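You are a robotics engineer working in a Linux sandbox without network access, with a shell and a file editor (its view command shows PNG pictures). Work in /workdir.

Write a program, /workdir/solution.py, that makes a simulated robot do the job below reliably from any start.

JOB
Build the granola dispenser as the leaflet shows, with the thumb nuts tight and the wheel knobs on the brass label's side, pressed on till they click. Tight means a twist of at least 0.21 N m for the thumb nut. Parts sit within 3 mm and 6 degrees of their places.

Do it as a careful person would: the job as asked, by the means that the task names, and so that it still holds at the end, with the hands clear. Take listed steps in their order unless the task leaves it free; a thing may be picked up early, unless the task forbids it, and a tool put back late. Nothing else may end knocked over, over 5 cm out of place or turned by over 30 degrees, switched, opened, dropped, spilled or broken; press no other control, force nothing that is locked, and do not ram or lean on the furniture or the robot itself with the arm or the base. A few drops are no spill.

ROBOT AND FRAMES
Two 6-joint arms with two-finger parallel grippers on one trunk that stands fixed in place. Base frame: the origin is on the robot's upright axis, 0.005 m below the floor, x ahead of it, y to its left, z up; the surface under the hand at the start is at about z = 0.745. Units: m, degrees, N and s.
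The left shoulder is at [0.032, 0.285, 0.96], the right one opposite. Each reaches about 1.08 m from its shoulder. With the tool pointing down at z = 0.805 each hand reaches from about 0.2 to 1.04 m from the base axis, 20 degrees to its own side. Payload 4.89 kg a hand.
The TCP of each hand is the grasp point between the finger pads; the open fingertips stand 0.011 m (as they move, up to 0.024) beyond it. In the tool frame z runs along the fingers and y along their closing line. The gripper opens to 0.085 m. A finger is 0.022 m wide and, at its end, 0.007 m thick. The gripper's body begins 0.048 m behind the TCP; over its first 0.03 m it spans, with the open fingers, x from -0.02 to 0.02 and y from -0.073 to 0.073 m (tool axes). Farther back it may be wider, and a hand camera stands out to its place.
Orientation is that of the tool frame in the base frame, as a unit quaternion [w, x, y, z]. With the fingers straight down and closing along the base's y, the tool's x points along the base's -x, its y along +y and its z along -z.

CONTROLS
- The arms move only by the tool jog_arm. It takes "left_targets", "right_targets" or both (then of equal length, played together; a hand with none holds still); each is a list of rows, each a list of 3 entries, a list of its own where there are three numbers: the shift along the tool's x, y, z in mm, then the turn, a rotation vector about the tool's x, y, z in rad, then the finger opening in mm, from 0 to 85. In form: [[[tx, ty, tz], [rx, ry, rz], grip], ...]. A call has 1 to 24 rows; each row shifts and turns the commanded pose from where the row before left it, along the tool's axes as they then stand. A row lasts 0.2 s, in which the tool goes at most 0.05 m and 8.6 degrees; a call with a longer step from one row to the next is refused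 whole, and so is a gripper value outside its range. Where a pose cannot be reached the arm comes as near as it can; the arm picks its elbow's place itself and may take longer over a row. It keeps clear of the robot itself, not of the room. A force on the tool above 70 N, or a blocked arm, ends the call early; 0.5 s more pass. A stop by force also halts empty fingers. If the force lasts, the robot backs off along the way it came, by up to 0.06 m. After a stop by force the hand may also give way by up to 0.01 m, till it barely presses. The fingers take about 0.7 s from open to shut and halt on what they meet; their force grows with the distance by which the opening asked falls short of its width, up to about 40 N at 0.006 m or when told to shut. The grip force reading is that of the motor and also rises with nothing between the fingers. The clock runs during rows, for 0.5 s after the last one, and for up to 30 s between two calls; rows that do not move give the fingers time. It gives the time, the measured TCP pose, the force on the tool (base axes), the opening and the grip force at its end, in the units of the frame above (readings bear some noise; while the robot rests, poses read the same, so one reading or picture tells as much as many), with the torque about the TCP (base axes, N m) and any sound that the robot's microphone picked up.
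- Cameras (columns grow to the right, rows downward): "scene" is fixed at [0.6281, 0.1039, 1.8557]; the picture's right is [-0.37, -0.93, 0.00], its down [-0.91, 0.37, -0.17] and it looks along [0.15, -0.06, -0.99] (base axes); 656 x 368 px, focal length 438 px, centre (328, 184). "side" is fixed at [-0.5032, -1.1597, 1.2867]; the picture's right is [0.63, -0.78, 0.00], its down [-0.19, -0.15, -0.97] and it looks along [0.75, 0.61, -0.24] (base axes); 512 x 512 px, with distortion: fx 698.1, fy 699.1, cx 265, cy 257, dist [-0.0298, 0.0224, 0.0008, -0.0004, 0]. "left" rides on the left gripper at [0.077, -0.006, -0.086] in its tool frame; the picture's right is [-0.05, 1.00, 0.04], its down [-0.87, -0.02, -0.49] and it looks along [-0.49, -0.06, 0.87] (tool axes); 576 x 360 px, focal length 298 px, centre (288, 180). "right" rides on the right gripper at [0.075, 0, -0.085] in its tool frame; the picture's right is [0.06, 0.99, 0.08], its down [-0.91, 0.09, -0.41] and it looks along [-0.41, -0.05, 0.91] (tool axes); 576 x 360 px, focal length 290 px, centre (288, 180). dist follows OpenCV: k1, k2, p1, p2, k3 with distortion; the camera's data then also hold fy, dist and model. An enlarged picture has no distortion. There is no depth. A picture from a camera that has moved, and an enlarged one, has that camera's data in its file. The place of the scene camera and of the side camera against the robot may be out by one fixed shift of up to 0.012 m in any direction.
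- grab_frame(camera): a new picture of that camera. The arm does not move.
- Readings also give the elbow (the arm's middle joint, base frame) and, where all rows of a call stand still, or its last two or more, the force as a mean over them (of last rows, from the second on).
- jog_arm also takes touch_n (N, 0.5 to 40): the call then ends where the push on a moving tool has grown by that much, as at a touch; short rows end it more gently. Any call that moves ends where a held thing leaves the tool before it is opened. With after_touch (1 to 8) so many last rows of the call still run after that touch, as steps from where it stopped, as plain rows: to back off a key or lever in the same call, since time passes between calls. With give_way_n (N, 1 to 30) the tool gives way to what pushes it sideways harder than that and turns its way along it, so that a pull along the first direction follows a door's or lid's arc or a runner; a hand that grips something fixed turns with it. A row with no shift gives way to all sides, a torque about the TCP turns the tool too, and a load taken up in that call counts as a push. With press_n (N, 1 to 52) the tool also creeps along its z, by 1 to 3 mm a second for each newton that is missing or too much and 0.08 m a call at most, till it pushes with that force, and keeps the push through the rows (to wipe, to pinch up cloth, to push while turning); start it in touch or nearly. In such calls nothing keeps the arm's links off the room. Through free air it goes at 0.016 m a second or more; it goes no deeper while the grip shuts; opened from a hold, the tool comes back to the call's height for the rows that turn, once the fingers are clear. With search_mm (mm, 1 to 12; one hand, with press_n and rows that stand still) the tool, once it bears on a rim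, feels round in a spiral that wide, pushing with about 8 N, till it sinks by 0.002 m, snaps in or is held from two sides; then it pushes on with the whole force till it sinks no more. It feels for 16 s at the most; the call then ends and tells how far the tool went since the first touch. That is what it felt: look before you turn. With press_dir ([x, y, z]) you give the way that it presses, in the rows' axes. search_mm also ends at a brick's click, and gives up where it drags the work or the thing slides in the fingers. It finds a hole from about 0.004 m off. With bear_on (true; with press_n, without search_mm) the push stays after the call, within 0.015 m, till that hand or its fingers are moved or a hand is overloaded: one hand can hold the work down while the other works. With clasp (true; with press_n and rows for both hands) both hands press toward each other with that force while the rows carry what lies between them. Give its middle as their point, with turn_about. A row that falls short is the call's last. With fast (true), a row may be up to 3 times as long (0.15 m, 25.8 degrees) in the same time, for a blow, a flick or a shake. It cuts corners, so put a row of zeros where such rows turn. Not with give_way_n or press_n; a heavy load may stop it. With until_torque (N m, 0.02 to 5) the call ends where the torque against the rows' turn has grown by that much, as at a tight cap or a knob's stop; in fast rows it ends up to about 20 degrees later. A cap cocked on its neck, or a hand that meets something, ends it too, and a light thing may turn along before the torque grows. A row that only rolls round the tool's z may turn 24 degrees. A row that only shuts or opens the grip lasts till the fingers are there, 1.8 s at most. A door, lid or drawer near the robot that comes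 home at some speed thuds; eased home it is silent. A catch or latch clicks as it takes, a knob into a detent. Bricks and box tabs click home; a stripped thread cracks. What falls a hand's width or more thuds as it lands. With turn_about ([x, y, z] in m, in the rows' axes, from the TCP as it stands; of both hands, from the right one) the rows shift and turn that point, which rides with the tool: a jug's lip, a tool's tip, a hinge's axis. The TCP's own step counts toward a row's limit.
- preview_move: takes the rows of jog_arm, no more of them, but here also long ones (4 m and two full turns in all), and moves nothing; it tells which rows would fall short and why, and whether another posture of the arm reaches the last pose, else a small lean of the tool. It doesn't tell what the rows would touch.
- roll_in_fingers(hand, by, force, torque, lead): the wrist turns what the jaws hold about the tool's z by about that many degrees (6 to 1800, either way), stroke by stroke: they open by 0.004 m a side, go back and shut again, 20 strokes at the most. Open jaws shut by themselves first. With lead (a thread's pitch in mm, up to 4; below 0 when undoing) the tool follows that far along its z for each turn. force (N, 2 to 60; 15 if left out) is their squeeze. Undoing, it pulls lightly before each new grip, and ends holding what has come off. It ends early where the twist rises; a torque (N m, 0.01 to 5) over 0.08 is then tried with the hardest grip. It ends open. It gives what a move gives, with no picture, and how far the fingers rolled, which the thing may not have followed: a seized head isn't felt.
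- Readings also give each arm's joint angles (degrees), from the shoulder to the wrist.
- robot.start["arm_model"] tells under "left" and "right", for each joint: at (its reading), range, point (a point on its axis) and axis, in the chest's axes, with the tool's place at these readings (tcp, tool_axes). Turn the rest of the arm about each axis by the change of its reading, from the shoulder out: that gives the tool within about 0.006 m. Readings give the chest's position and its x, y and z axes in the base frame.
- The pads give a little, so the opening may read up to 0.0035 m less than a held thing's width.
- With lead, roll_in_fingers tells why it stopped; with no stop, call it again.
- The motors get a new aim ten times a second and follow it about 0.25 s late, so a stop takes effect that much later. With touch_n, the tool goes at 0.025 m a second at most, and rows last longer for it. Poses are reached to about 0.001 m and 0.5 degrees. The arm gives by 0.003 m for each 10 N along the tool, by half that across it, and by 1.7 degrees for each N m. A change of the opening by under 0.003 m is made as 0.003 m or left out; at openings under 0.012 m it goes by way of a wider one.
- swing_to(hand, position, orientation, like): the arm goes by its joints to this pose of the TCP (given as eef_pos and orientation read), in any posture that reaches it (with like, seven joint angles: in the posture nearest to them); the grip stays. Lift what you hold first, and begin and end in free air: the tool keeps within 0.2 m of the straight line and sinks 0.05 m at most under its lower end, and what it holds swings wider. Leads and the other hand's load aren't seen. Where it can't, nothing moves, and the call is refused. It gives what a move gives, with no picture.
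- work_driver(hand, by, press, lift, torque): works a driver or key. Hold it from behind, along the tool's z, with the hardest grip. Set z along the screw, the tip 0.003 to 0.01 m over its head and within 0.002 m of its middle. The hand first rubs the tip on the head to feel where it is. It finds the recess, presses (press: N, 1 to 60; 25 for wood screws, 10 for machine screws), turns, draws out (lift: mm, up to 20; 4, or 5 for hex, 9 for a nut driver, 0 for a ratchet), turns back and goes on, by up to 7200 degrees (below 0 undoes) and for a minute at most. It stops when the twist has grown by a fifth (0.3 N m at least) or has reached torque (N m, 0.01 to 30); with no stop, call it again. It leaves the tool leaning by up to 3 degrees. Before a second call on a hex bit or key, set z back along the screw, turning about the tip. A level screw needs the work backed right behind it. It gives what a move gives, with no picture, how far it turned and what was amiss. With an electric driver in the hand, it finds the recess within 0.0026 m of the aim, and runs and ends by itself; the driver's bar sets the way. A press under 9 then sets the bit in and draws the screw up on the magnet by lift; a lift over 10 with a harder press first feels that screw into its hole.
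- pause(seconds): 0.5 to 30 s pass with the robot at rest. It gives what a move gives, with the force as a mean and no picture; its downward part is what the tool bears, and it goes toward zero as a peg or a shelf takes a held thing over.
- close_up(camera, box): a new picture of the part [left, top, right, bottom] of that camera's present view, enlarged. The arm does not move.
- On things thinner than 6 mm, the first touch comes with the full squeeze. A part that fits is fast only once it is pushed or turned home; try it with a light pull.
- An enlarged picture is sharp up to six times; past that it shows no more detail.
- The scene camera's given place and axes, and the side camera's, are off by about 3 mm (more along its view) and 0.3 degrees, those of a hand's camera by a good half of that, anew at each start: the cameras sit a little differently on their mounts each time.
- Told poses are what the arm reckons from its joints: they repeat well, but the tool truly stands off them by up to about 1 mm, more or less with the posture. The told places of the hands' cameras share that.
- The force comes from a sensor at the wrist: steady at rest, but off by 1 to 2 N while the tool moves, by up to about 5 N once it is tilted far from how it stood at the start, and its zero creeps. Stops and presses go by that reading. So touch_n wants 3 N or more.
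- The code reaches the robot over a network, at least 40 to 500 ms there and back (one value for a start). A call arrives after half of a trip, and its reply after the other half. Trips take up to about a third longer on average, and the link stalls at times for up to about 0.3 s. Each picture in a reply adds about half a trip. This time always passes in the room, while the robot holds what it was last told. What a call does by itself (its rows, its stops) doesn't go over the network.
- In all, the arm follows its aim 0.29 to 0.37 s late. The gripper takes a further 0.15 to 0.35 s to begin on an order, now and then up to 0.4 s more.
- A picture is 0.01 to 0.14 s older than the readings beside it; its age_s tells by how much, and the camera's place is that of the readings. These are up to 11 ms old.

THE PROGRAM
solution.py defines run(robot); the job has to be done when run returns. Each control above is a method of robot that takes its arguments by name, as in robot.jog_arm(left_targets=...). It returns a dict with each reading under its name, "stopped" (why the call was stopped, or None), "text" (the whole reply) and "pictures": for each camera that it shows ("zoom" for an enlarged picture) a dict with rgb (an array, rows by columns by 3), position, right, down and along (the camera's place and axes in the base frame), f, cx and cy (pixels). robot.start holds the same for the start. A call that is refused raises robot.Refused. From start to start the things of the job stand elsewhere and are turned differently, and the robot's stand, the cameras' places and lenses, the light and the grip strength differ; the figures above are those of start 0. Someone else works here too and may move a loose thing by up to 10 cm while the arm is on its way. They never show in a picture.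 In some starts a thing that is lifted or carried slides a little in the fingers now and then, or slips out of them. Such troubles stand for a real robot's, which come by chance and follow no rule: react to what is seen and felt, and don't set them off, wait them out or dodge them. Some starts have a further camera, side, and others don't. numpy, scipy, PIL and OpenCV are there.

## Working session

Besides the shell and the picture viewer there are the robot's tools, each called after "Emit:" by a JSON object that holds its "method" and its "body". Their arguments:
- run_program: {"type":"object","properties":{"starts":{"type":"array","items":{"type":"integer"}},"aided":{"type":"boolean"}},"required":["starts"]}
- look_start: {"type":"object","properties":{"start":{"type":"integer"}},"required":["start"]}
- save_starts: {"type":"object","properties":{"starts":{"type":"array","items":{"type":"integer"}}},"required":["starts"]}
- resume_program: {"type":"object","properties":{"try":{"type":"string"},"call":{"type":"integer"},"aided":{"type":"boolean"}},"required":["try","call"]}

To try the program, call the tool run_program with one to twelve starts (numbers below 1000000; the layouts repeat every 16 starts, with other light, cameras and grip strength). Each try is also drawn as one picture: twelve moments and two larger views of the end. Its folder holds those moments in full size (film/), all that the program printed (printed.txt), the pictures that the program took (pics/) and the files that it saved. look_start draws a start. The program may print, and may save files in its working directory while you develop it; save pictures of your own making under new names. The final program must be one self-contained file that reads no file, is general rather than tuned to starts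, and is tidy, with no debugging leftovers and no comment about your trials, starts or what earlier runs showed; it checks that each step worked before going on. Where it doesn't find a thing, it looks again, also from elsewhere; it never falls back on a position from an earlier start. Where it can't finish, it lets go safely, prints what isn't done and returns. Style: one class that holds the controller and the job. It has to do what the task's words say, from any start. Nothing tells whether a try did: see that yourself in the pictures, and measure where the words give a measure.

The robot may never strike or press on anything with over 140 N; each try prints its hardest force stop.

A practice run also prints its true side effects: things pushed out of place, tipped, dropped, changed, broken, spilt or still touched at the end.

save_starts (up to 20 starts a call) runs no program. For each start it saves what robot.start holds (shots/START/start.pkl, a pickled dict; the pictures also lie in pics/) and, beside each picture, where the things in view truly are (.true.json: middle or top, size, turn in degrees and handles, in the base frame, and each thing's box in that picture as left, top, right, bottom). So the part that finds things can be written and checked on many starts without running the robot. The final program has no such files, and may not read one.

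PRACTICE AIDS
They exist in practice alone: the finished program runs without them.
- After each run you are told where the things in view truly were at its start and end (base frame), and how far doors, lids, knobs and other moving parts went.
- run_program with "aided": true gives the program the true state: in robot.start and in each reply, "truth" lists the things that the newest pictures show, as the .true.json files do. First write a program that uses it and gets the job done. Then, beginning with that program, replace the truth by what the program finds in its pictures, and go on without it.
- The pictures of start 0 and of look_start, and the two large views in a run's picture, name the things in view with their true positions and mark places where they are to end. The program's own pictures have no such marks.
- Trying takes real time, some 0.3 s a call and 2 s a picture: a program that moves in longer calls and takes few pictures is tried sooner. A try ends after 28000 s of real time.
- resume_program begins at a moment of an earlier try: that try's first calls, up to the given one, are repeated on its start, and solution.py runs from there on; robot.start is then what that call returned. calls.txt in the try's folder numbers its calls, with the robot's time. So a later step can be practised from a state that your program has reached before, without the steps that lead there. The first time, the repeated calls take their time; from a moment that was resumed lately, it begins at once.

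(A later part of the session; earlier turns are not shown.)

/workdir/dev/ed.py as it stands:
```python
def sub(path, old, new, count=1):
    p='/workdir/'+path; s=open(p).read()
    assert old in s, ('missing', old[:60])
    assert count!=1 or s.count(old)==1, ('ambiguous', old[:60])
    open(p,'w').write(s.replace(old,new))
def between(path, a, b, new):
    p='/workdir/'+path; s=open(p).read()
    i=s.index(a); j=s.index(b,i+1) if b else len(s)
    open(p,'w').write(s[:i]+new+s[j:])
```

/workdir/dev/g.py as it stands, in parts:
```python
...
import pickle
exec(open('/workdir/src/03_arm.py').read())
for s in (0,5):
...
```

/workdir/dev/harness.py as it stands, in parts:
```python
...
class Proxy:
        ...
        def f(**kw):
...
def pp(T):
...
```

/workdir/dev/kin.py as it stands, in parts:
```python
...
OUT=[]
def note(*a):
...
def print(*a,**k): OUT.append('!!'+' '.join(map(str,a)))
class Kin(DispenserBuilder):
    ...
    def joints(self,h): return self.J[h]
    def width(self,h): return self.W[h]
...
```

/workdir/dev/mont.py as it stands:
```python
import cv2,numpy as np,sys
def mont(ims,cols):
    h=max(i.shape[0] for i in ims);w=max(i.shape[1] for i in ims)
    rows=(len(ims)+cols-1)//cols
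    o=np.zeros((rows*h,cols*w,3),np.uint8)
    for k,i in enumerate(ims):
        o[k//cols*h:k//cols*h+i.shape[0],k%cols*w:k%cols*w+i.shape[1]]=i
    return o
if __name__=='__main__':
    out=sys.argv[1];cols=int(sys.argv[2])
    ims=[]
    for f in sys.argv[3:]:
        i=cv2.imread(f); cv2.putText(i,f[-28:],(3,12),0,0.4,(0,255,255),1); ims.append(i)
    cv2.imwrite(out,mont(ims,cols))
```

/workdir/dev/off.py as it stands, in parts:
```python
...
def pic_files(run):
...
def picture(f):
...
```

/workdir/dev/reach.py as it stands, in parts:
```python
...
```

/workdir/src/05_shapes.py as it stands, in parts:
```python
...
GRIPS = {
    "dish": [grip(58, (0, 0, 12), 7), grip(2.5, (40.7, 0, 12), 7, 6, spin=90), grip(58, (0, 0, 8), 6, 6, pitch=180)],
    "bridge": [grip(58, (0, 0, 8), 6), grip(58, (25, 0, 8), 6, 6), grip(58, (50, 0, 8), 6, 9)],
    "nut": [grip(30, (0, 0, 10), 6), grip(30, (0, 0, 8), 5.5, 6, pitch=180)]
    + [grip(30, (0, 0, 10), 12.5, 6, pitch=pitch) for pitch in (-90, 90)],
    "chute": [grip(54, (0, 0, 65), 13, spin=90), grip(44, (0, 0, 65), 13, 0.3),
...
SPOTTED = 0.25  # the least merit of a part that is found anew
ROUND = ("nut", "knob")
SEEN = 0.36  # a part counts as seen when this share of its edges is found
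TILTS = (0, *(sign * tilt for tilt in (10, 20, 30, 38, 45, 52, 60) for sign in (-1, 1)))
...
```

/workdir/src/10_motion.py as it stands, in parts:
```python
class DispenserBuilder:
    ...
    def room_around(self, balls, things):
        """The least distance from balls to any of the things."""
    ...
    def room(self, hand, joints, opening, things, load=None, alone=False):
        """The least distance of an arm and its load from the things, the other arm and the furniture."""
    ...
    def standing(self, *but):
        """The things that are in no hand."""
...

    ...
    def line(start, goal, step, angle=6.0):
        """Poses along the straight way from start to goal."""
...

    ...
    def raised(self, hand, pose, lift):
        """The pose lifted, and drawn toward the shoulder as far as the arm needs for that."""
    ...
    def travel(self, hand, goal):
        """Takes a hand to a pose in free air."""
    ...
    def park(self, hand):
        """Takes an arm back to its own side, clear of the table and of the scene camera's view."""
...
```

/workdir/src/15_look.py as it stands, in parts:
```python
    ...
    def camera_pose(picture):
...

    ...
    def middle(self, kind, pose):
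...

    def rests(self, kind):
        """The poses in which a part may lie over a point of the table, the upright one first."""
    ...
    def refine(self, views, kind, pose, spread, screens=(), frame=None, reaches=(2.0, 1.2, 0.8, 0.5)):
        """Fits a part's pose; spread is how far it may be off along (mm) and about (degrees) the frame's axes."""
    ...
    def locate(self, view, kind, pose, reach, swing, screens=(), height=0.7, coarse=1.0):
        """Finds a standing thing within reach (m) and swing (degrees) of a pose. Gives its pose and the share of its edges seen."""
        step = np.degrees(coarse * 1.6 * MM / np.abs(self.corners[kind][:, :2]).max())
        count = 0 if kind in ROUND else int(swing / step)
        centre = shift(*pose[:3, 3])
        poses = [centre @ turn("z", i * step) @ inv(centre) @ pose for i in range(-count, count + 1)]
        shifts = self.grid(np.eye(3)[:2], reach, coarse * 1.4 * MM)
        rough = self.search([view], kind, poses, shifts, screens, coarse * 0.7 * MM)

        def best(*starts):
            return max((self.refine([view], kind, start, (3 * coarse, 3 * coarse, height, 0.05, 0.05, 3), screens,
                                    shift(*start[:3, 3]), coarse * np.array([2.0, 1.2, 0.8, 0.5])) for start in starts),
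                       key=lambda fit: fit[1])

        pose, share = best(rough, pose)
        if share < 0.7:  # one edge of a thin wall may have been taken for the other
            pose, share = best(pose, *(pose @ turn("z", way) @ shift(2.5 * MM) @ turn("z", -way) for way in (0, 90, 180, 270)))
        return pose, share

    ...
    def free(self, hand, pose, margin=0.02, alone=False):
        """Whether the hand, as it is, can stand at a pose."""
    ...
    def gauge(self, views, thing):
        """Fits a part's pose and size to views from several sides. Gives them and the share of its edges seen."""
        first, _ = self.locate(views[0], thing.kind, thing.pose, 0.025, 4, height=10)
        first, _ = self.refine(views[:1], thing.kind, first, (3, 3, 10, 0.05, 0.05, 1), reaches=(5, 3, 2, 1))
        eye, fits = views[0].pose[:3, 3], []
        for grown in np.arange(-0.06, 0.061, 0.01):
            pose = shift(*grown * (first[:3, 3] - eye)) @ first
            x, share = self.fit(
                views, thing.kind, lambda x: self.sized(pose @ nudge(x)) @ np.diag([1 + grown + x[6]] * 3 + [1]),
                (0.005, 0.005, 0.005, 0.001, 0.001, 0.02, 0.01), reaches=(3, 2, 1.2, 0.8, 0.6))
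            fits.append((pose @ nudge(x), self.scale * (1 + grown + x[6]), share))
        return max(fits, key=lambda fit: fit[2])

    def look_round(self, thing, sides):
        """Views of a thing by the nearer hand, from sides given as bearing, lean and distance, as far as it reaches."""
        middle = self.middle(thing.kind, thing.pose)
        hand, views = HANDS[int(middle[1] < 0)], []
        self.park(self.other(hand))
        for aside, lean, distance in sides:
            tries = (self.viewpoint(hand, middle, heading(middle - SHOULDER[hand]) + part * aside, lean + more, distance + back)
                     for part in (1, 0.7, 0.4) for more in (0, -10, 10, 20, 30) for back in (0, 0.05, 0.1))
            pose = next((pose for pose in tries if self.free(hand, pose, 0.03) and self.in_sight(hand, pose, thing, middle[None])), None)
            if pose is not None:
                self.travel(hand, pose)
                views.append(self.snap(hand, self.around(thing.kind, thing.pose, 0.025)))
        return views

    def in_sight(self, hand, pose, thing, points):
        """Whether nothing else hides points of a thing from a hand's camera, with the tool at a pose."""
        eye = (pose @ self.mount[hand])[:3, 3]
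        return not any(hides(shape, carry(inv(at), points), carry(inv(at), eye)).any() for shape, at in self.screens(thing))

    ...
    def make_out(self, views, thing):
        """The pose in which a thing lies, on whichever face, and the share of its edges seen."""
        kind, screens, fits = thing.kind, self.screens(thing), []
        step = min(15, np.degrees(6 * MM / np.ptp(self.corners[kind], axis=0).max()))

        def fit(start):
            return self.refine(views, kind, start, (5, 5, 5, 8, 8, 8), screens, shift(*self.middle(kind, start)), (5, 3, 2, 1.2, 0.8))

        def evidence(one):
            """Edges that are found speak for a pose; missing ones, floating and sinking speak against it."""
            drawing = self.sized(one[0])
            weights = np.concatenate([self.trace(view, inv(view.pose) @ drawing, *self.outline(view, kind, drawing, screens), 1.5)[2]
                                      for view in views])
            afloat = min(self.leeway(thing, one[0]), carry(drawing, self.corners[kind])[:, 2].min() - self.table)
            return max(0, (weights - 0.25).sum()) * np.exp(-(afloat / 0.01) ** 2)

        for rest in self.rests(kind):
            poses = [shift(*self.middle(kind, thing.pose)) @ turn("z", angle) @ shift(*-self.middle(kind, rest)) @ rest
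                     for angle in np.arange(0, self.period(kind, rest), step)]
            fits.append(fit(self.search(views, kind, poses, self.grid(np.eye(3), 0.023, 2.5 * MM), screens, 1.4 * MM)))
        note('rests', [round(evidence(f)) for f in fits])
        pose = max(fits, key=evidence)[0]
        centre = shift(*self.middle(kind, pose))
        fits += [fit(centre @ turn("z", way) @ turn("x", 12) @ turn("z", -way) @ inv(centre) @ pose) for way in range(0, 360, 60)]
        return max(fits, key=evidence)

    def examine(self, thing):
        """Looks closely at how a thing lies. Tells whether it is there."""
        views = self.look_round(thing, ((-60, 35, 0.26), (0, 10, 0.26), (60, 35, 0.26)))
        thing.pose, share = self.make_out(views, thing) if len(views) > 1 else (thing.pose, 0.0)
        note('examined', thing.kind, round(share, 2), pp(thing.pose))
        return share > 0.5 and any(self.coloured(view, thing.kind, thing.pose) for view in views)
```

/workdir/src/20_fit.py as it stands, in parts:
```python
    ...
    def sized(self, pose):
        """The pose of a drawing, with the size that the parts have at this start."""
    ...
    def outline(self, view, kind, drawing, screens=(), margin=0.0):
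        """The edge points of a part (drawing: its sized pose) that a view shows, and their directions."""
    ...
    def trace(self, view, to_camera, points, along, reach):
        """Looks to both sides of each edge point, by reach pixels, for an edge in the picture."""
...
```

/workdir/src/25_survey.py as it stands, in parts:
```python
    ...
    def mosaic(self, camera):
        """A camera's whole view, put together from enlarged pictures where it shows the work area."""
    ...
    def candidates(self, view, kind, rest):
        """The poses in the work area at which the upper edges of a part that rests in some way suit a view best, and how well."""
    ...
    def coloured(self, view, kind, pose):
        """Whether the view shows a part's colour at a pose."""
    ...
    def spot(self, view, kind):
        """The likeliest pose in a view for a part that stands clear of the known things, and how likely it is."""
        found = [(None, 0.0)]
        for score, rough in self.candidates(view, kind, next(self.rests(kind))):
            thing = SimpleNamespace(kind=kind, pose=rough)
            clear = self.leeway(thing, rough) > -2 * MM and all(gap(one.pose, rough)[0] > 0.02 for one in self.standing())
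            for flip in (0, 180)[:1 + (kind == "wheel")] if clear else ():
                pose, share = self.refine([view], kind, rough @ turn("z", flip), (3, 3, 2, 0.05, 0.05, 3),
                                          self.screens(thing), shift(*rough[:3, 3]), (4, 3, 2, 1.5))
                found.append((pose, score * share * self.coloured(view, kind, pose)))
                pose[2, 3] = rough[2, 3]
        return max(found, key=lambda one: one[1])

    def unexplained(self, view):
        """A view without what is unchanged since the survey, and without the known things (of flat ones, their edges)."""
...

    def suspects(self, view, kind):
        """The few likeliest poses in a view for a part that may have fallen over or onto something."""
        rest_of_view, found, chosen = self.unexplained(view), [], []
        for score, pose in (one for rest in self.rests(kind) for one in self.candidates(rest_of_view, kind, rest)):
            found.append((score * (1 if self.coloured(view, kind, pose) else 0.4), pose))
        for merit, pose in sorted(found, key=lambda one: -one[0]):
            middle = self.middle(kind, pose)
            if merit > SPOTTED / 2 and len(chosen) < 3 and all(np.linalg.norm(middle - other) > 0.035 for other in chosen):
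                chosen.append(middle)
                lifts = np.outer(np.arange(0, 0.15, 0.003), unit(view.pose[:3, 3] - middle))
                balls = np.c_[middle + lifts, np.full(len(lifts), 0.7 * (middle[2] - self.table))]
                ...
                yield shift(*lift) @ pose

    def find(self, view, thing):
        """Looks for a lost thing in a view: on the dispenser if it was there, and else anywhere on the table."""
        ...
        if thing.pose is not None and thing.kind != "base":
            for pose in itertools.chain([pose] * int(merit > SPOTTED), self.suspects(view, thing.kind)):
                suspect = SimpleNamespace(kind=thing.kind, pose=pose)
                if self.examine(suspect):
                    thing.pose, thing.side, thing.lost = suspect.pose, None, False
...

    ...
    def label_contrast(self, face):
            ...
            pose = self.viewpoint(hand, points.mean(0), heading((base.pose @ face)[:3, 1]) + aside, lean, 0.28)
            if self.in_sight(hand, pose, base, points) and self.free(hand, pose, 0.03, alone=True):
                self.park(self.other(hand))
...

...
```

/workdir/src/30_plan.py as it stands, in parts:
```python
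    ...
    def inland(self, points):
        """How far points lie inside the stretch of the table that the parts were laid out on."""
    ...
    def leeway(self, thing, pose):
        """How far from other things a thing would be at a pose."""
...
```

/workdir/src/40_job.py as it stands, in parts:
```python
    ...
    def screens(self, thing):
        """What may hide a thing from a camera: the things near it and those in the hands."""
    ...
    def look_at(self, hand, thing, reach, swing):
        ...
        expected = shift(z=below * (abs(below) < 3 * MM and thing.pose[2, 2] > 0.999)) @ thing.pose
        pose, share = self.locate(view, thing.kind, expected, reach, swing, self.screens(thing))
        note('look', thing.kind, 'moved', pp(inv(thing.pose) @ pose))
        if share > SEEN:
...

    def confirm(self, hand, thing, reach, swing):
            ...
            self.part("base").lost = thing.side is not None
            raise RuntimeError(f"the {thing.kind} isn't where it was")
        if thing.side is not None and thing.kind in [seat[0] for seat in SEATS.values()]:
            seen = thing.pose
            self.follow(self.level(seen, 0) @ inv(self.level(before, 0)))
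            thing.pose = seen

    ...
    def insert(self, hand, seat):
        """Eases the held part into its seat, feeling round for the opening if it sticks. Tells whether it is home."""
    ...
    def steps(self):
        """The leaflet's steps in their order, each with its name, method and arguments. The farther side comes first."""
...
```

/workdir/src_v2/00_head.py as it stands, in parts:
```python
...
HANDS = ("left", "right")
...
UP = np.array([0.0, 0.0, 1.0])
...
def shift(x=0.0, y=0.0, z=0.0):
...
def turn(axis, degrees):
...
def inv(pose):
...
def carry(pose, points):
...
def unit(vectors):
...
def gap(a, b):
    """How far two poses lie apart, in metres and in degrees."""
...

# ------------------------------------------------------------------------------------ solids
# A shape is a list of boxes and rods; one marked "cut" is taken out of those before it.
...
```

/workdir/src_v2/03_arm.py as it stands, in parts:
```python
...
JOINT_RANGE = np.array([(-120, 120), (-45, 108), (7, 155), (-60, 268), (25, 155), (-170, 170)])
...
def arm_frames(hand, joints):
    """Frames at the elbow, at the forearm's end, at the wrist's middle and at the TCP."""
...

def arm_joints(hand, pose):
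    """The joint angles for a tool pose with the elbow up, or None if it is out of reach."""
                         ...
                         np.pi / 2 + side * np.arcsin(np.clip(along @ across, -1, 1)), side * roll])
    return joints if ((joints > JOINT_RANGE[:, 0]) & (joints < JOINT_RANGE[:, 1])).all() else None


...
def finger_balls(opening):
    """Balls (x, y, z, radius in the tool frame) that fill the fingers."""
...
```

```bash
cd /workdir && for d in runs/027_*/; do grep -h -B1 "examined" $d/log.txt | grep -v "^--" | paste - - | awk '{$1=$1};1' | awk -v d=$d '{for(i=1;i<=NF;i++) if($i=="examined" && $(i+2)>0.45) print d, $0}' | cut -c1-170; done; python3 dev/mont.py v/m1.png 2 runs/027_start63/f_0149* runs/027_start63/f_0152* runs/027_start63/f_0439* runs/027_start63/f_0442*
```

```text
runs/027_start48/ # rests [855, 472, 0] # examined dish 0.88 [845.3 -74.9 763.8 | -0.56 0.05 157.53]
runs/027_start48/ # rests [203, 203, 0, 94] # examined nut 0.99 [830.6 27.7 744.1 | 0.04 0.24 -119.29]
runs/027_start48/ # rests [34, 50, 240, 18] # examined knob 0.99 [881.2 65.1 760.6 | 90.27 0.01 -134.22]
runs/027_start48/ # rests [30, 44, 221, 24] # examined knob 0.98 [881.2 65.1 760.2 | 90.07 -11.54 -134.17]
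runs/027_start48/ # rests [201, 100, 7, 38] # examined knob 0.98 [738.9 40.7 744.1 | -0.19 -0.04 -0.02]
runs/027_start48/ # rests [45, 22, 21, 275] # examined knob 0.83 [836.7 -430.4 767.8 | -179.39 -0.27 -0.14]
runs/027_start48/ # rests [8, 47, 245, 15] # examined knob 0.99 [772.2 113.1 760.0 | 90.00 -6.21 -149.03]
runs/027_start48/ # rests [194, 97, 19, 35] # examined knob 0.98 [762.2 122.8 744.3 | 0.09 0.14 0.07]
runs/027_start48/ # rests [243, 51] # examined lid 0.67 [749.1 -229.0 749.4 | -9.84 0.96 174.22]
runs/027_start63/ # rests [488, 217, 1] # examined dish 0.7 [756.3 171.7 744.2 | 19.21 -0.02 173.20]
runs/027_start63/ # rests [294, 340, 0] # examined dish 0.75 [728.5 -477.2 754.1 | -179.93 1.24 43.89]
runs/027_start63/ # rests [740, 255, 0] # examined dish 0.8 [733.1 -485.7 738.3 | -0.62 -0.52 99.97]
runs/027_start63/ # rests [602, 329, 0] # examined dish 0.82 [674.5 -489.0 735.5 | -0.40 1.41 101.20]
runs/027_start63/ # rests [89, 31, 0, 147] # examined nut 0.71 [880.2 156.5 753.2 | 179.85 -0.23 -0.02]
runs/027_start63/ # rests [0, 61, 165, 1] # examined nut 0.86 [638.9 41.6 753.2 | 90.07 -6.46 -32.39]
runs/027_start63/ # rests [196, 196, 3, 88] # examined nut 0.98 [659.7 19.4 738.6 | 0.22 -0.09 -130.82]
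runs/027_start63/ # rests [386] # examined wheel 0.87 [863.4 -410.9 757.4 | 0.00 -0.04 -79.98]
runs/027_start63/ # rests [0, 8, 0, 0] # examined knob 0.48 [813.2 -777.8 740.8 | 62.08 -6.30 174.07]
runs/027_start63/ # rests [0, 12, 0, 0] # examined knob 0.48 [726.7 -763.5 740.3 | 62.21 6.88 167.24]
runs/027_start63/ # rests [0, 1, 0, 0] # examined knob 0.48 [938.4 577.8 739.2 | 63.00 -6.47 74.76]
runs/027_start63/ # rests [4, 15, 9, 0] # examined knob 0.46 [858.0 -784.6 740.1 | 62.96 -4.81 173.20]
runs/027_start63/ # rests [0, 0, 0, 0] # examined knob 0.56 [816.8 -766.5 728.3 | 61.16 3.66 80.04]
runs/027_start65/ # rests [0, 0, 31, 0] # examined nut 0.69 [834.2 -60.9 761.3 | 94.17 -11.96 -95.50]
runs/027_start65/ # rests [56, 51, 164, 13] # examined nut 0.96 [874.5 104.2 752.3 | 59.35 10.42 167.69]
runs/027_start65/ # rests [189, 189, 0, 74] # examined nut 0.98 [699.9 40.6 741.9 | 0.19 0.21 -119.35]
runs/027_start65/ # rests [10, 18, 7, 0] # examined knob 0.52 [816.7 -64.0 747.1 | 54.81 10.29 78.66]
runs/027_start66/ # rests [853, 429, 0] # examined dish 0.91 [817.4 237.4 742.6 | 0.24 0.65 74.82]
runs/027_start66/ # rests [109, 40, 1, 170] # examined nut 0.75 [766.9 76.7 757.2 | -179.82 -0.19 0.02]
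runs/027_start66/ # rests [3, 25, 182, 16] # examined nut 0.94 [648.5 85.5 757.0 | 90.36 9.19 -69.78]
runs/027_start66/ # rests [198, 197, 0, 87] # examined nut 0.99 [639.5 80.4 742.8 | 0.25 -0.07 0.02]
runs/027_start66/ # rests [210, 212, 7, 114] # examined nut 0.97 [839.8 78.1 742.7 | 0.10 0.17 -96.47]
runs/027_start66/ # rests [156, 67, 13, 83] # examined knob 0.96 [730.1 363.5 744.6 | -9.31 7.85 0.24]
runs/027_start66/ # rests [45, 21, 24, 321] # examined knob 0.96 [631.9 51.2 765.8 | -179.84 -0.14 0.02]
runs/027_start66/ # rests [8, 213, 3, 79] # examined knob 0.97 [676.4 13.2 751.2 | 59.51 -7.82 -44.41]
runs/027_start66/ # rests [199, 98, 26, 35] # examined knob 0.98 [641.2 79.5 742.6 | -0.24 -0.09 -0.04]
runs/027_start66/ # rests [515, 67] # examined lid 0.78 [822.0 11.7 743.7 | 1.01 0.41 40.63]
runs/027_start68/ # rests [754, 354, 0] # examined dish 0.77 [728.9 -275.1 736.8 | 0.39 0.65 23.88]
runs/027_start68/ # rests [0, 0, 1, 0] # examined nut 0.46 [784.4 -126.6 734.4 | 63.51 4.39 86.96]
runs/027_start68/ # rests [0, 4, 28, 0] # examined nut 0.61 [695.3 554.4 745.8 | 93.51 0.03 -5.46]
runs/027_start69/ # rests [804, 269, 0] # examined dish 0.79 [928.0 -182.1 732.8 | 1.26 -0.22 118.84]
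runs/027_start69/ # rests [2, 1, 10, 0] # examined nut 0.57 [769.4 -657.6 743.9 | 88.34 -12.00 -87.53]
```

```bash
cd /workdir && cat dev/kin.py dev/kall.sh; grep -h "slipped" runs/02[24]_*/printed.txt | sort | uniq -c
```

```text
exec(open('/workdir/dev/off.py').read())
from reach import things
cv2.setNumThreads(1)
OUT=[]
def note(*a):
    if a[0]=='plan cost': OUT.append(f"{a[2][0]}{a[4]}:{a[1]:.1f}{'' if a[-1] else 'S'}")
    if a[0]=='draw': OUT.append('DRAW '+a[1]+' %.3f>%.3f t%d'%a[2:])
def print(*a,**k): OUT.append('!!'+' '.join(map(str,a)))
class Kin(DispenserBuilder):
    def __init__(self,s):
        st=pickle.load(open(f'shots/{s}/start.pkl','rb')); r=FakeRobot(); r.start=st; r.Refused=KeyboardInterrupt
        self.P={}; self.J={}; self.W={h:0.085 for h in HANDS}; self.state=st
        for h in HANDS: self.P[h]=DispenserBuilder.tool(self,h); self.J[h]=DispenserBuilder.joints(self,h)
        super().__init__(r); self.from_truth(things(s)); self.rows=0; self.want=0
        self.bounds=ConvexHull(np.concatenate([carry(self.sized(t.pose),self.corners[t.kind]) for t in self.things])[:,:2]).equations
        L=SimpleNamespace(kind='leaflet',pose=None,side=None,lost=True); self.find(self.view('scene',st['pictures']['scene']),L); self.things.append(L); L.lost=False
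    def tool(self,h): return self.P[h]
    def joints(self,h): return self.J[h]
    def width(self,h): return self.W[h]
    def jog(self,h,poses,still=0,**o):
        for p in poses:
            j=arm_joints(h,p); self.rows+=1
            if j is None:
                if 'IK' not in OUT[-1:]: OUT.append('IK')
            else: self.J[h]=j
            self.P[h]=self.aim[h]=p
        self.W[h]=self.opening[h] or self.want
        if self.opening[h]==0.055: self.snaps+=1; self.W[h]=0.08
        return dict(stopped=None,text='')
    def pick(self,t,g): self.want=g.hold.width; super().pick(t,g)
    def look_at(self,h,t,*a):
        lens=self.lenses[h]
        v=SimpleNamespace(pose=self.tool(h)@self.mount[h],f=lens['f'],centre=np.array([lens['cx'],lens['cy']]),size=np.array([576,360]),screens=[(finger_screen(self.width(h)),self.tool(h))])
        n=len(self.outline(v,t.kind,self.sized(t.pose),self.screens(t))[0])
        if n<45: OUT.append(f'({t.kind} {n}pts)')
        return True
    def look_in_hand(self,h): pass
    def insert(self,h,seat): self.advance(h,seat,self.short(h,seat)); return True
    slip_on=insert
    def screw_on(self,h,seat):
        self.insert(h,seat); j=self.J[h].copy(); m=1
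        for a in range(-170,171,20):
            j[5]=a; b=arm_balls(h,j,0.04)[32:]; m=min(m,self.room_around(b,self.standing()))
        if m<0.03: OUT.append('sweep %.3f'%m)
        return True
    def set_down(self,h,pose):
        t=self.held[h]; self.travel(h,shift(z=0.025)@pose@inv(t.in_hand)); self.advance(h,shift(),0.025); self.release(h,pose)
if __name__=='__main__':
  for s in eval(sys.argv[1]):
    k=Kin(s); t0=time.time(); OUT.clear()
    for h in HANDS: k.park(h)
    for st in k.steps():
        if not st[0].startswith('sec'): OUT.append('|'+st[0].replace('first ','')[:2])
        try:
            for _ in range(4):
                if st[1](*st[2:]): break
            else: OUT.append('LOOP'); break
        except RuntimeError as e: OUT.append('FAIL '+str(e)); break
    builtins.print(s,' '.join(OUT),'rows',k.rows,'t',round(time.time()-t0),flush=True)
cd /workdir; export OMP_NUM_THREADS=1; (timeout 570 python3 dev/kin.py "range(0,16,2)" > /tmp/k0 2>&1 & timeout 570 python3 dev/kin.py "range(1,16,2)" > /tmp/k1 2>&1; wait); cat /tmp/k0 /tmp/k1 | sort -n | sed 's/ 0.0 | 0.00 0.00//; s/|ma |/|/g'
      1 Not clear of the work: the dish slipped out of the fingers.
      2 Trying again: the dish slipped out of the fingers.
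      2 Trying again: the knob slipped out of the fingers.
      3 Trying again: the lid slipped out of the fingers.
      2 Trying again: the nut slipped out of the fingers.
```

View /workdir/v/m1.png

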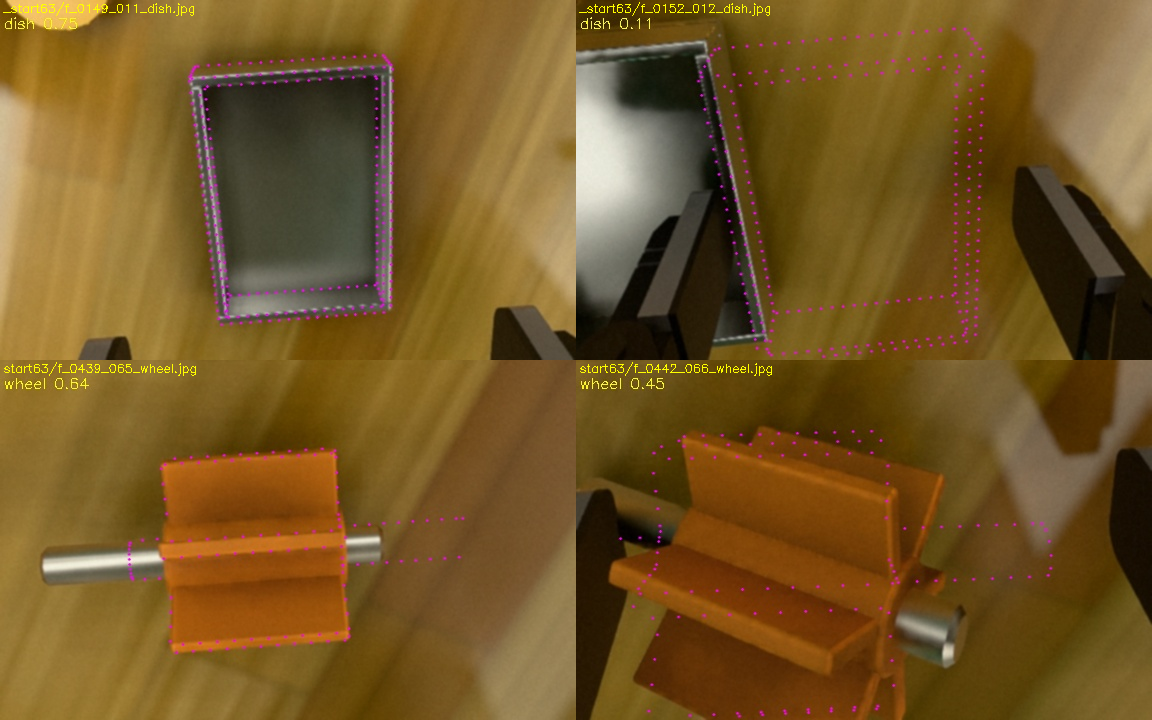

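```bash
cd /workdir && cat > /tmp/e1.py <<'EOF'
import sys; sys.path.insert(0,'/workdir/dev')
from ed import *
sub('src/40_job.py','''        pose, share = self.locate(view, thing.kind, expected, reach, swing, self.screens(thing))
        note('look',''','''        pose, share = max((self.locate(view, thing.kind, expected @ turn("z", flip), reach, swing, self.screens(thing))
                           for flip in FLIPS.get(thing.kind, [0])), key=lambda fit: fit[1])
        note('look',''')
sub('src/40_job.py','''            raise RuntimeError(f"the {thing.kind} isn't where it was")
''','''            raise RuntimeError(f"the {thing.kind} isn't where it was")
        if gap(thing.pose, before)[1] > 90:
            raise RuntimeError(f"the {thing.kind} lies the other way round")
''')
sub('src/25_survey.py','''(0, 180)[:1 + (kind == "wheel")] if clear''','''FLIPS.get(kind, [0]) if clear''')
sub('src/05_shapes.py','''SEEN = 0.36''','''FLIPS = {"wheel": (0, 180)}  # turns after which a part looks nearly, but not quite, the same
SEEN = 0.36''')
sub('src/05_shapes.py','''ROUND = (''','''PROVEN = 75  # the least evidence, in edge points, for a part that is looked at from several sides
ROUND = (''')
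sub('src/15_look.py','''and the share of its edges seen."""
        kind, screens''','''and the evidence for that."""
        kind, screens''')
sub('src/15_look.py','''        def fit(start):
            return self.refine(views, kind, start, (5, 5, 5, 8, 8, 8), screens, shift(*self.middle(kind, start)), (5, 3, 2, 1.2, 0.8))

        def evidence(one):
            """Edges that are found speak for a pose; missing ones, floating and sinking speak against it."""
            drawing = self.sized(one[0])
            weights = np.concatenate([self.trace(view, inv(view.pose) @ drawing, *self.outline(view, kind, drawing, screens), 1.5)[2]
                                      for view in views])
            afloat = min(self.leeway(thing, one[0]), carry(drawing, self.corners[kind])[:, 2].min() - self.table)
            return max(0, (weights - 0.25).sum()) * np.exp(-(afloat / 0.01) ** 2)
''','''        def fit(start):
            """Edges that are found speak for a pose; missing ones, floating and sinking speak against it."""
            centre = shift(*self.middle(kind, start))
            pose, _ = self.refine(views, kind, start, (5, 5, 5, 8, 8, 8), screens, centre, (5, 3, 2, 1.2, 0.8))
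            drawing = self.sized(pose)
            weights = np.concatenate([self.trace(view, inv(view.pose) @ drawing, *self.outline(view, kind, drawing, screens), 1.5)[2]
                                      for view in views])
            afloat = min(self.leeway(thing, pose), carry(drawing, self.corners[kind])[:, 2].min() - self.table)
            return pose, max(0, (weights - 0.25).sum()) * np.exp(-(afloat / 0.01) ** 2)
''')
sub('src/15_look.py','''[round(evidence(f)) for f in fits])
        pose = max(fits, key=evidence)[0]''','''[round(f[1]) for f in fits])
        pose, _ = best_of(fits)''')
sub('src/15_look.py','''        return max(fits, key=evidence)''','''        return best_of(fits)''')
sub('src/15_look.py','''        thing.pose, share = self.make_out(views, thing) if len(views) > 1 else (thing.pose, 0.0)
        note('examined', thing.kind, round(share, 2), pp(thing.pose))
        return share > 0.5 and any''','''        thing.pose, evidence = self.make_out(views, thing) if len(views) > 1 else (thing.pose, 0.0)
        note('examined', thing.kind, round(evidence), len(views), pp(thing.pose))
        return evidence > PROVEN and any''')
sub('src/00_head.py','''# ------------------------------------------------------------------------------------ solids''','''def best_of(fits):
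    """Of results that each end with their merit, the one with the most."""
    return max(fits, key=lambda fit: fit[-1])


# ------------------------------------------------------------------------------------ solids''')
sub('src/40_job.py','''max((self.locate(view, thing.kind, expected @ turn("z", flip), reach, swing, self.screens(thing))
                           for flip in FLIPS.get(thing.kind, [0])), key=lambda fit: fit[1])''','''best_of(self.locate(view, thing.kind, expected @ turn("z", flip), reach, swing, self.screens(thing))
                              for flip in FLIPS.get(thing.kind, [0]))''')
sub('src/15_look.py','''            return max((self.refine([view], kind, start, (3 * coarse, 3 * coarse, height, 0.05, 0.05, 3), screens,
                                    shift(*start[:3, 3]), coarse * np.array([2.0, 1.2, 0.8, 0.5])) for start in starts),
                       key=lambda fit: fit[1])''','''            return best_of(self.refine([view], kind, start, (3 * coarse, 3 * coarse, height, 0.05, 0.05, 3), screens,
                                       shift(*start[:3, 3]), coarse * np.array([2.0, 1.2, 0.8, 0.5])) for start in starts)''')
sub('src/15_look.py','''return max(fits, key=lambda fit: fit[2])''','''return best_of(fits)''')
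sub('src/25_survey.py','''return max(found, key=lambda one: one[1])''','''return best_of(found)''')
# line of sight
sub('src/15_look.py','''    def in_sight(self, hand, pose, thing, points):
        """Whether nothing else hides points of a thing from a hand's camera, with the tool at a pose."""
        eye = (pose @ self.mount[hand])[:3, 3]
''','''    def in_sight(self, camera_pose, thing, points):
        """Whether nothing else hides points of a thing from a camera."""
        eye = camera_pose[:3, 3]
''')
sub('src/15_look.py','''self.in_sight(hand, pose, thing, middle[None])''','''self.in_sight(pose @ self.mount[hand], thing, middle[None])''')
sub('src/25_survey.py','''self.in_sight(hand, pose, base, points)''','''self.in_sight(pose @ self.mount[hand], base, points)''')
EOF
python3 /tmp/e1.py; python3 - <<'EOF'
exec(open('/workdir/dev/off.py').read())
pf=pic_files('/workdir/runs/027_start68')
print([(k,v[0]) for k,v in sorted(pf.items()) if 161<k<212])
pf=pic_files('/workdir/runs/027_start69')
print([(k,v[0]) for k,v in sorted(pf.items()) if 130<k<190])
EOF
grep -n "TEST drop nut" -B3 runs/027_start6[89]/log.txt | cut -c1-200; grep checkpoint runs/027_start69/log.txt
```

```text
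[(166, 'left'), (169, 'left'), (179, 'right'), (182, 'right'), (188, 'scene'), (189, 'scene'), (190, 'scene'), (191, 'scene'), (192, 'scene'), (193, 'scene'), (194, 'scene'), (195, 'scene'), (196, 'scene'), (197, 'scene'), (198, 'scene'), (199, 'scene'), (200, 'scene'), (201, 'scene'), (202, 'scene'), (203, 'scene'), (204, 'scene'), (207, 'right'), (209, 'right'), (211, 'right')]
[(131, 'left'), (141, 'left'), (143, 'left'), (146, 'left'), (151, 'left'), (158, 'right'), (161, 'right'), (167, 'scene'), (168, 'scene'), (169, 'scene'), (170, 'scene'), (171, 'scene'), (172, 'scene'), (173, 'scene'), (174, 'scene'), (175, 'scene'), (176, 'scene'), (177, 'scene'), (178, 'scene'), (179, 'scene'), (180, 'scene'), (181, 'scene'), (183, 'left'), (185, 'left'), (187, 'left'), (189, 'left')]
runs/027_start68/log.txt-361-   # width 0.0284 0.028955498442714285
runs/027_start68/log.txt-362-184 jog_arm {'right_targets': 9} 574.9 r [0.8215, -0.0787, 0.8944] F[-0.6, 0.1, -1.0] M[-0.03, -0.08, 0.0] w0.0284 g43.9 
runs/027_start68/log.txt-363-185 jog_arm {'right_targets': 3} 576.4 r [0.8439, -0.1936, 0.9222] F[-0.5, -0.3, -0.3] M[0.02, -0.06, 0.01] w0.0403 g0.1 
runs/027_start68/log.txt:364:   # Trying again: TEST drop nut 0.16.
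--
runs/027_start69/log.txt-321-   # width 0.0293 0.029561165862034312
runs/027_start69/log.txt-322-163 jog_arm {'right_targets': 7} 349.3 r [0.6495, 0.2394, 0.8811] F[0.3, -0.3, -1.0] M[0.03, 0.05, -0.01] w0.0293 g44.9 
runs/027_start69/log.txt-323-164 jog_arm {'right_targets': 3} 350.7 r [0.7346, 0.1495, 0.8988] F[0.7, 0.4, -0.9] M[-0.05, 0.08, -0.02] w0.0412 g0.1 heard: thud
runs/027_start69/log.txt:324:   # Trying again: TEST drop nut 0.14.
   # checkpoint 44 survey ()
   # checkpoint 48 read_label ()
   # checkpoint 63 add ('dish', 1)
   # checkpoint 119 add ('dish', -1)
   # checkpoint 141 add ('bridge', 0)
   # checkpoint 151 draw_near ()
   # checkpoint 246 add ('nut', 1)
```

```bash
cd /workdir && cat > dev/hts.py <<'EOF'
import sys; sys.path.insert(0,'/workdir/dev')
exec(open('/workdir/dev/kin.py').read().split("if __name__")[0])
class H(Kin):
    def route(self,h,goal):
        t0=time.time(); r=super().route(h,goal); t=self.held[h]
        if t is not None and len(r)>8:
            P=np.array([self.middle(t.kind,p@t.in_hand) for p in r])
            over=np.zeros(len(P),bool)
            for o in self.standing():
                if o.kind in('chute','hopper'):
                    L=np.abs(carry(inv(o.pose),P)); over|=(L[:,0]<(.03 if o.kind=='chute' else .05))&(L[:,1]<.03)
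            ST.setdefault(t.kind,[]).append((np.mean(P[:,2]-self.table),P[:,2].max()-self.table,over.mean(),len(r),self.inland(P).min(),time.time()-t0))
        return r
ST={}
for s in eval(sys.argv[1]):
    k=H(s); OUT.clear()
    for h in HANDS: k.park(h)
    for st in k.steps():
        try:
            for _ in range(4):
                if st[1](*st[2:]): break
        except RuntimeError as e: builtins.print(s,'FAIL',e); break
    if 'IK' in OUT: builtins.print(s,'IK')
for kd,v in ST.items(): builtins.print(kd,len(v),'mean h %.3f max h %.3f over %.3f rows %.1f inland %.3f cpu %.1f'%tuple(np.mean(v,0)),'worst',np.max(v,0)[[1,5]])
EOF
export OMP_NUM_THREADS=1; (timeout 570 python3 dev/hts.py "range(0,8,2)" > /tmp/k0 2>&1 & timeout 570 python3 dev/hts.py "range(1,8,2)" > /tmp/k1 2>&1; wait); cat /tmp/k0 /tmp/k1
cat > /tmp/e2.py <<'EOF'
import sys; sys.path.insert(0,'/workdir/dev')
from ed import *
between('src/10_motion.py','    def route(self','    def travel(self','''    def crossing(self, hand, start, goal, aside):
        """The joint angles, row by row, of a way between two poses that bends aside; none if there is no such way."""
        first, last = arm_joints(hand, start), arm_joints(hand, goal)
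        if last is None:
            return []
        first = self.joints(hand) if first is None else first
        bend = np.zeros(6)
        if aside:
            via = shift(*aside * np.cross(UP, (goal - start)[:3, 3])) @ arm_frames(hand, (first + last) / 2)[3]
            if arm_joints(hand, via) is None or self.inland(via[:3, 3]) < 0.05:
                return []
            bend = arm_joints(hand, via) - (first + last) / 2

        def way(count):
            return [first + part * (last - first) + 4 * part * (1 - part) * bend for part in np.linspace(0, 1, count)]

        frames = [arm_frames(hand, joints)[3] for joints in way(25)]
        pace = np.array([gap(a, b) for a, b in zip(frames, frames[1:])]).max(0) / (0.044, 8.0)
        return way(int(24 * pace.max()) + 2)

    def route(self, hand, goal):
        """Poses that lead up, across and down to the goal: over everything when empty, and no higher than need be with a load."""
        start, load, things = self.aim[hand], self.held[hand], self.standing()
        straight = self.line(start, goal, 0.02)
        if gap(start, goal)[0] < 0.15 and all(self.free(hand, pose, 0.008) for pose in straight):
            return straight
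        lowest, heights, bends = finger_balls(self.width(hand))[:, :3], [0.15, 0.19, 0.24, 0.31, 0.37], [0]
        if load is not None:
            lowest = np.concatenate([lowest, carry(self.sized(load.in_hand), self.corners[load.kind])])
            heights, bends = [0.04, 0.07, 0.11] + heights, [0, 0.12, -0.12, 0.24, -0.24, 0.36, -0.36]
        margins = {0.025: 0.0, 0.015: 0.1, 0.008: 1.0, 0.002: 2.0}  # each with the height that is worth gaining to avoid it
        for margin, height, aside in sorted(itertools.product(margins, heights, bends),
                                            key=lambda one: margins[one[0]] + one[1] + abs(one[2]) / 10):
            over_start, over_goal = (self.raised(hand, pose, self.table + height - carry(pose, lowest)[:, 2].min())
                                     for pose in (start, goal))
            across = self.crossing(hand, over_start, over_goal, aside)
            if across and all(self.room(hand, joints, self.width(hand), things, load) > margin for joints in across):
                return (self.line(start, over_start, 0.025) + [arm_frames(hand, joints)[3] for joints in across[1:]]
                        + self.line(over_goal, goal, 0.025))
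        raise RuntimeError(f"the {hand} arm has no clear way")

''')
EOF
python3 /tmp/e2.py
```

```text
dish 8 mean h 0.101 max h 0.122 over 0.006 rows 19.4 inland 0.092 cpu 0.1 worst [0.17 0.12]
bridge 3 mean h 0.126 max h 0.154 over 0.000 rows 20.7 inland 0.053 cpu 0.1 worst [0.17 0.09]
nut 9 mean h 0.109 max h 0.158 over 0.011 rows 15.3 inland 0.022 cpu 0.0 worst [0.18 0.08]
chute 9 mean h 0.158 max h 0.188 over 0.012 rows 19.7 inland 0.023 cpu 0.1 worst [0.23 0.11]
wheel 8 mean h 0.136 max h 0.187 over 0.037 rows 15.0 inland 0.087 cpu 0.0 worst [0.19 0.08]
knob 11 mean h 0.168 max h 0.224 over 0.011 rows 25.2 inland 0.057 cpu 0.1 worst [0.33 0.19]
hopper 14 mean h 0.208 max h 0.255 over 0.133 rows 17.1 inland 0.057 cpu 0.1 worst [0.37 0.15]
lid 9 mean h 0.215 max h 0.297 over 0.093 rows 22.2 inland 0.089 cpu 0.1 worst [0.38 0.23]
dish 10 mean h 0.106 max h 0.136 over 0.021 rows 20.6 inland 0.071 cpu 0.1 worst [0.17 0.11]
nut 9 mean h 0.122 max h 0.167 over 0.018 rows 15.4 inland 0.054 cpu 0.0 worst [0.18 0.1 ]
chute 7 mean h 0.164 max h 0.198 over 0.017 rows 19.3 inland 0.048 cpu 0.1 worst [0.23 0.14]
wheel 8 mean h 0.159 max h 0.206 over 0.055 rows 18.5 inland 0.087 cpu 0.1 worst [0.22 0.17]
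knob 13 mean h 0.171 max h 0.215 over 0.027 rows 22.4 inland 0.082 cpu 0.1 worst [0.33 0.19]
hopper 15 mean h 0.235 max h 0.292 over 0.149 rows 19.7 inland 0.065 cpu 0.1 worst [0.38 0.15]
lid 10 mean h 0.201 max h 0.281 over 0.105 rows 21.6 inland 0.069 cpu 0.1 worst [0.35 0.17]
bridge 2 mean h 0.115 max h 0.149 over 0.053 rows 14.0 inland 0.068 cpu 0.1 worst [0.16 0.09]
```

```bash
cd /workdir && export OMP_NUM_THREADS=1; (timeout 570 python3 dev/hts.py "range(0,8,2)" > /tmp/k0 2>&1 & timeout 570 python3 dev/hts.py "range(1,8,2)" > /tmp/k1 2>&1; wait); cat /tmp/k0 /tmp/k1
```

```text
dish 8 mean h 0.085 max h 0.105 over 0.000 rows 18.4 inland 0.090 cpu 0.1 worst [0.17 0.31]
bridge 3 mean h 0.117 max h 0.154 over 0.000 rows 19.7 inland 0.053 cpu 0.1 worst [0.17 0.18]
nut 9 mean h 0.097 max h 0.143 over 0.000 rows 14.0 inland 0.022 cpu 0.0 worst [0.18 0.08]
chute 9 mean h 0.127 max h 0.153 over 0.012 rows 17.1 inland 0.023 cpu 0.1 worst [0.19 0.25]
wheel 8 mean h 0.130 max h 0.187 over 0.037 rows 14.2 inland 0.076 cpu 0.1 worst [0.19 0.2 ]
knob 9 mean h 0.141 max h 0.198 over 0.000 rows 26.3 inland 0.036 cpu 0.3 worst [0.33 0.55]
hopper 14 mean h 0.201 max h 0.250 over 0.133 rows 16.5 inland 0.057 cpu 0.2 worst [0.37 0.64]
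lid 9 mean h 0.189 max h 0.275 over 0.073 rows 19.6 inland 0.080 cpu 0.4 worst [0.33 0.72]
7 IK
dish 10 mean h 0.086 max h 0.105 over 0.010 rows 19.2 inland 0.065 cpu 0.1 worst [0.16 0.25]
nut 9 mean h 0.110 max h 0.164 over 0.011 rows 15.1 inland 0.054 cpu 0.1 worst [0.18 0.12]
chute 7 mean h 0.143 max h 0.173 over 0.000 rows 18.9 inland 0.047 cpu 0.1 worst [0.23 0.28]
wheel 8 mean h 0.139 max h 0.191 over 0.046 rows 17.5 inland 0.077 cpu 0.2 worst [0.2  0.27]
knob 9 mean h 0.132 max h 0.186 over 0.018 rows 24.7 inland 0.065 cpu 0.3 worst [0.26 0.45]
hopper 15 mean h 0.219 max h 0.273 over 0.137 rows 19.2 inland 0.062 cpu 0.3 worst [0.37 0.67]
lid 10 mean h 0.185 max h 0.273 over 0.098 rows 21.5 inland 0.067 cpu 0.3 worst [0.33 0.71]
bridge 1 mean h 0.132 max h 0.160 over 0.105 rows 19.0 inland 0.070 cpu 0.2 worst [0.16 0.19]
```

```bash
cd /workdir && cat > /tmp/e3.py <<'EOF'
import sys; sys.path.insert(0,'/workdir/dev')
from ed import *
sub('src/10_motion.py','''        return way(int(24 * pace.max()) + 2)
''','''        return way(int(24 * pace.max()) + 2) if all(map(in_range, way(25)[1:])) else []
''')
sub('src/03_arm.py','''    return joints if ((joints > JOINT_RANGE[:, 0]) & (joints < JOINT_RANGE[:, 1])).all() else None
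''','''    return joints if in_range(joints) else None
''')
sub('src/03_arm.py','''def arm_joints(''','''def in_range(joints):
    return ((joints > JOINT_RANGE[:, 0]) & (joints < JOINT_RANGE[:, 1])).all()


def arm_joints(''')
between('src/25_survey.py','    def suspects(self','    def find(self','''    def likeliest(self, view, kind, found, count):
        """Of scored poses, the few best that lie apart; the part's colour speaks for a pose."""
        chosen = []
        for merit, pose in sorted(((score * (1 if self.coloured(view, kind, pose) else 0.4), pose) for score, pose in found),
                                  key=lambda one: -one[0]):
            if merit > SPOTTED / 2 and all(np.linalg.norm(self.middle(kind, pose) - self.middle(kind, one)) > 0.035 for one in chosen):
                note('suspect', round(merit, 2), self.middle(kind, pose))
                chosen.append(pose)
        return chosen[:count]

    def suspects(self, view, thing):
        """The likeliest poses in a view for a part that may have fallen over, or onto something near where it was lost."""
        kind, rest_of_view = thing.kind, self.unexplained(view)
        for pose in self.likeliest(view, kind, [one for rest in self.rests(kind) for one in self.candidates(rest_of_view, kind, rest)], 3):
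            middle = self.middle(kind, pose)
            lifts = np.outer(np.arange(0.15, 0, -0.003), unit(view.pose[:3, 3] - middle))
            balls = np.c_[middle + lifts, np.full(len(lifts), 0.8 * (middle[2] - self.table))]
            yield shift(*next((lift for lift, ball in zip(lifts, balls) if self.room_around(ball[None], self.standing()) < 0), [0])) @ pose
        bodies = [carry(self.sized(one.pose), self.corners[one.kind]) for one in self.standing() if one.kind in GRIPS]
        tops = {round(body[:, 2].max() - self.table, 2) for body in bodies if cdist(body[:, :2], [thing.pose[:2, 3]]).min() < 0.1}
        perched = [(score, pose) for top, rest in itertools.product(tops, self.rests(kind))
                   for score, pose in self.candidates(view, kind, shift(z=top) @ rest) if abs(self.leeway(thing, pose)) < 0.008]
        yield from self.likeliest(view, kind, [one for one in perched if self.unclaimed(one[1])], 2)

    def unclaimed(self, pose):
        """Whether no known thing stands at a pose."""
        return all(gap(one.pose, pose)[0] > 0.02 for one in self.standing())

''')
sub('src/25_survey.py','''all(gap(one.pose, rough)[0] > 0.02 for one in self.standing())''','''self.unclaimed(rough)''')
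sub('src/25_survey.py','''self.suspects(view, thing.kind)''','''self.suspects(view, thing)''')
sub('src/25_survey.py','''if self.examine(suspect):''','''if self.examine(suspect) and self.unclaimed(suspect.pose):''')
EOF
python3 /tmp/e3.py; cat > dev/su2.py <<'EOF'
exec(open('/workdir/dev/off.py').read())
def note(*a): builtins.print(*a)
run='/workdir/runs/'+sys.argv[1]; d=load(run+'/ck_%04d.txt'%int(sys.argv[2])); pf=pic_files(run); n=[int(sys.argv[3])]
def call(c,**k):
    p=picture(pf[n[0]][1]); n[0]+=1; return dict(pictures={'zoom':p,k['camera']:p})
d.call=call; V=d.mosaic('scene'); kind=sys.argv[4]
for t in d.things:
    if t.kind==kind: builtins.print(pp(t.pose),t.side,t.lost)
t=[t for t in d.things if t.kind==kind][int(sys.argv[5])]; t.lost=True; t.pose=shift(*eval(sys.argv[6])); t0=time.time()
for p in d.suspects(V,t): builtins.print('->',pp(p),round(time.time()-t0))
EOF
python3 dev/su2.py 027_start68 161 188 nut 1 "(.84,-.19,.9)"
```

```text
[852.0 -28.9 825.8 | 0.01 -0.01 13.70] -1 False
[891.8 265.1 735.1 | -0.00 0.00 0.00] None False
suspect 0.25 [ 0.86 -0.12  0.75]
suspect 0.14 [0.74 0.01 0.75]
suspect 0.14 [ 0.78 -0.12  0.75]
suspect 0.13 [ 0.71 -0.24  0.75]
-> [838.4 -121.1 825.5 | 36.00 0.00 -122.92] 2
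-> [731.8 8.3 739.7 | 36.00 0.00 86.21] 2
-> [772.7 -116.0 745.6 | 36.00 0.00 64.66] 2
suspect 0.76 [ 0.83 -0.12  0.83]
suspect 0.74 [ 0.85 -0.12  0.77]
suspect 0.72 [ 0.88 -0.03  0.78]
suspect 0.38 [ 0.83 -0.07  0.77]
suspect 0.21 [ 0.75 -0.51  0.78]
suspect 0.2 [ 0.62 -0.39  0.78]
-> [832.0 -116.0 825.1 | 0.00 0.00 0.00] 6
-> [850.0 -118.0 765.1 | 0.00 0.00 0.00] 6
```

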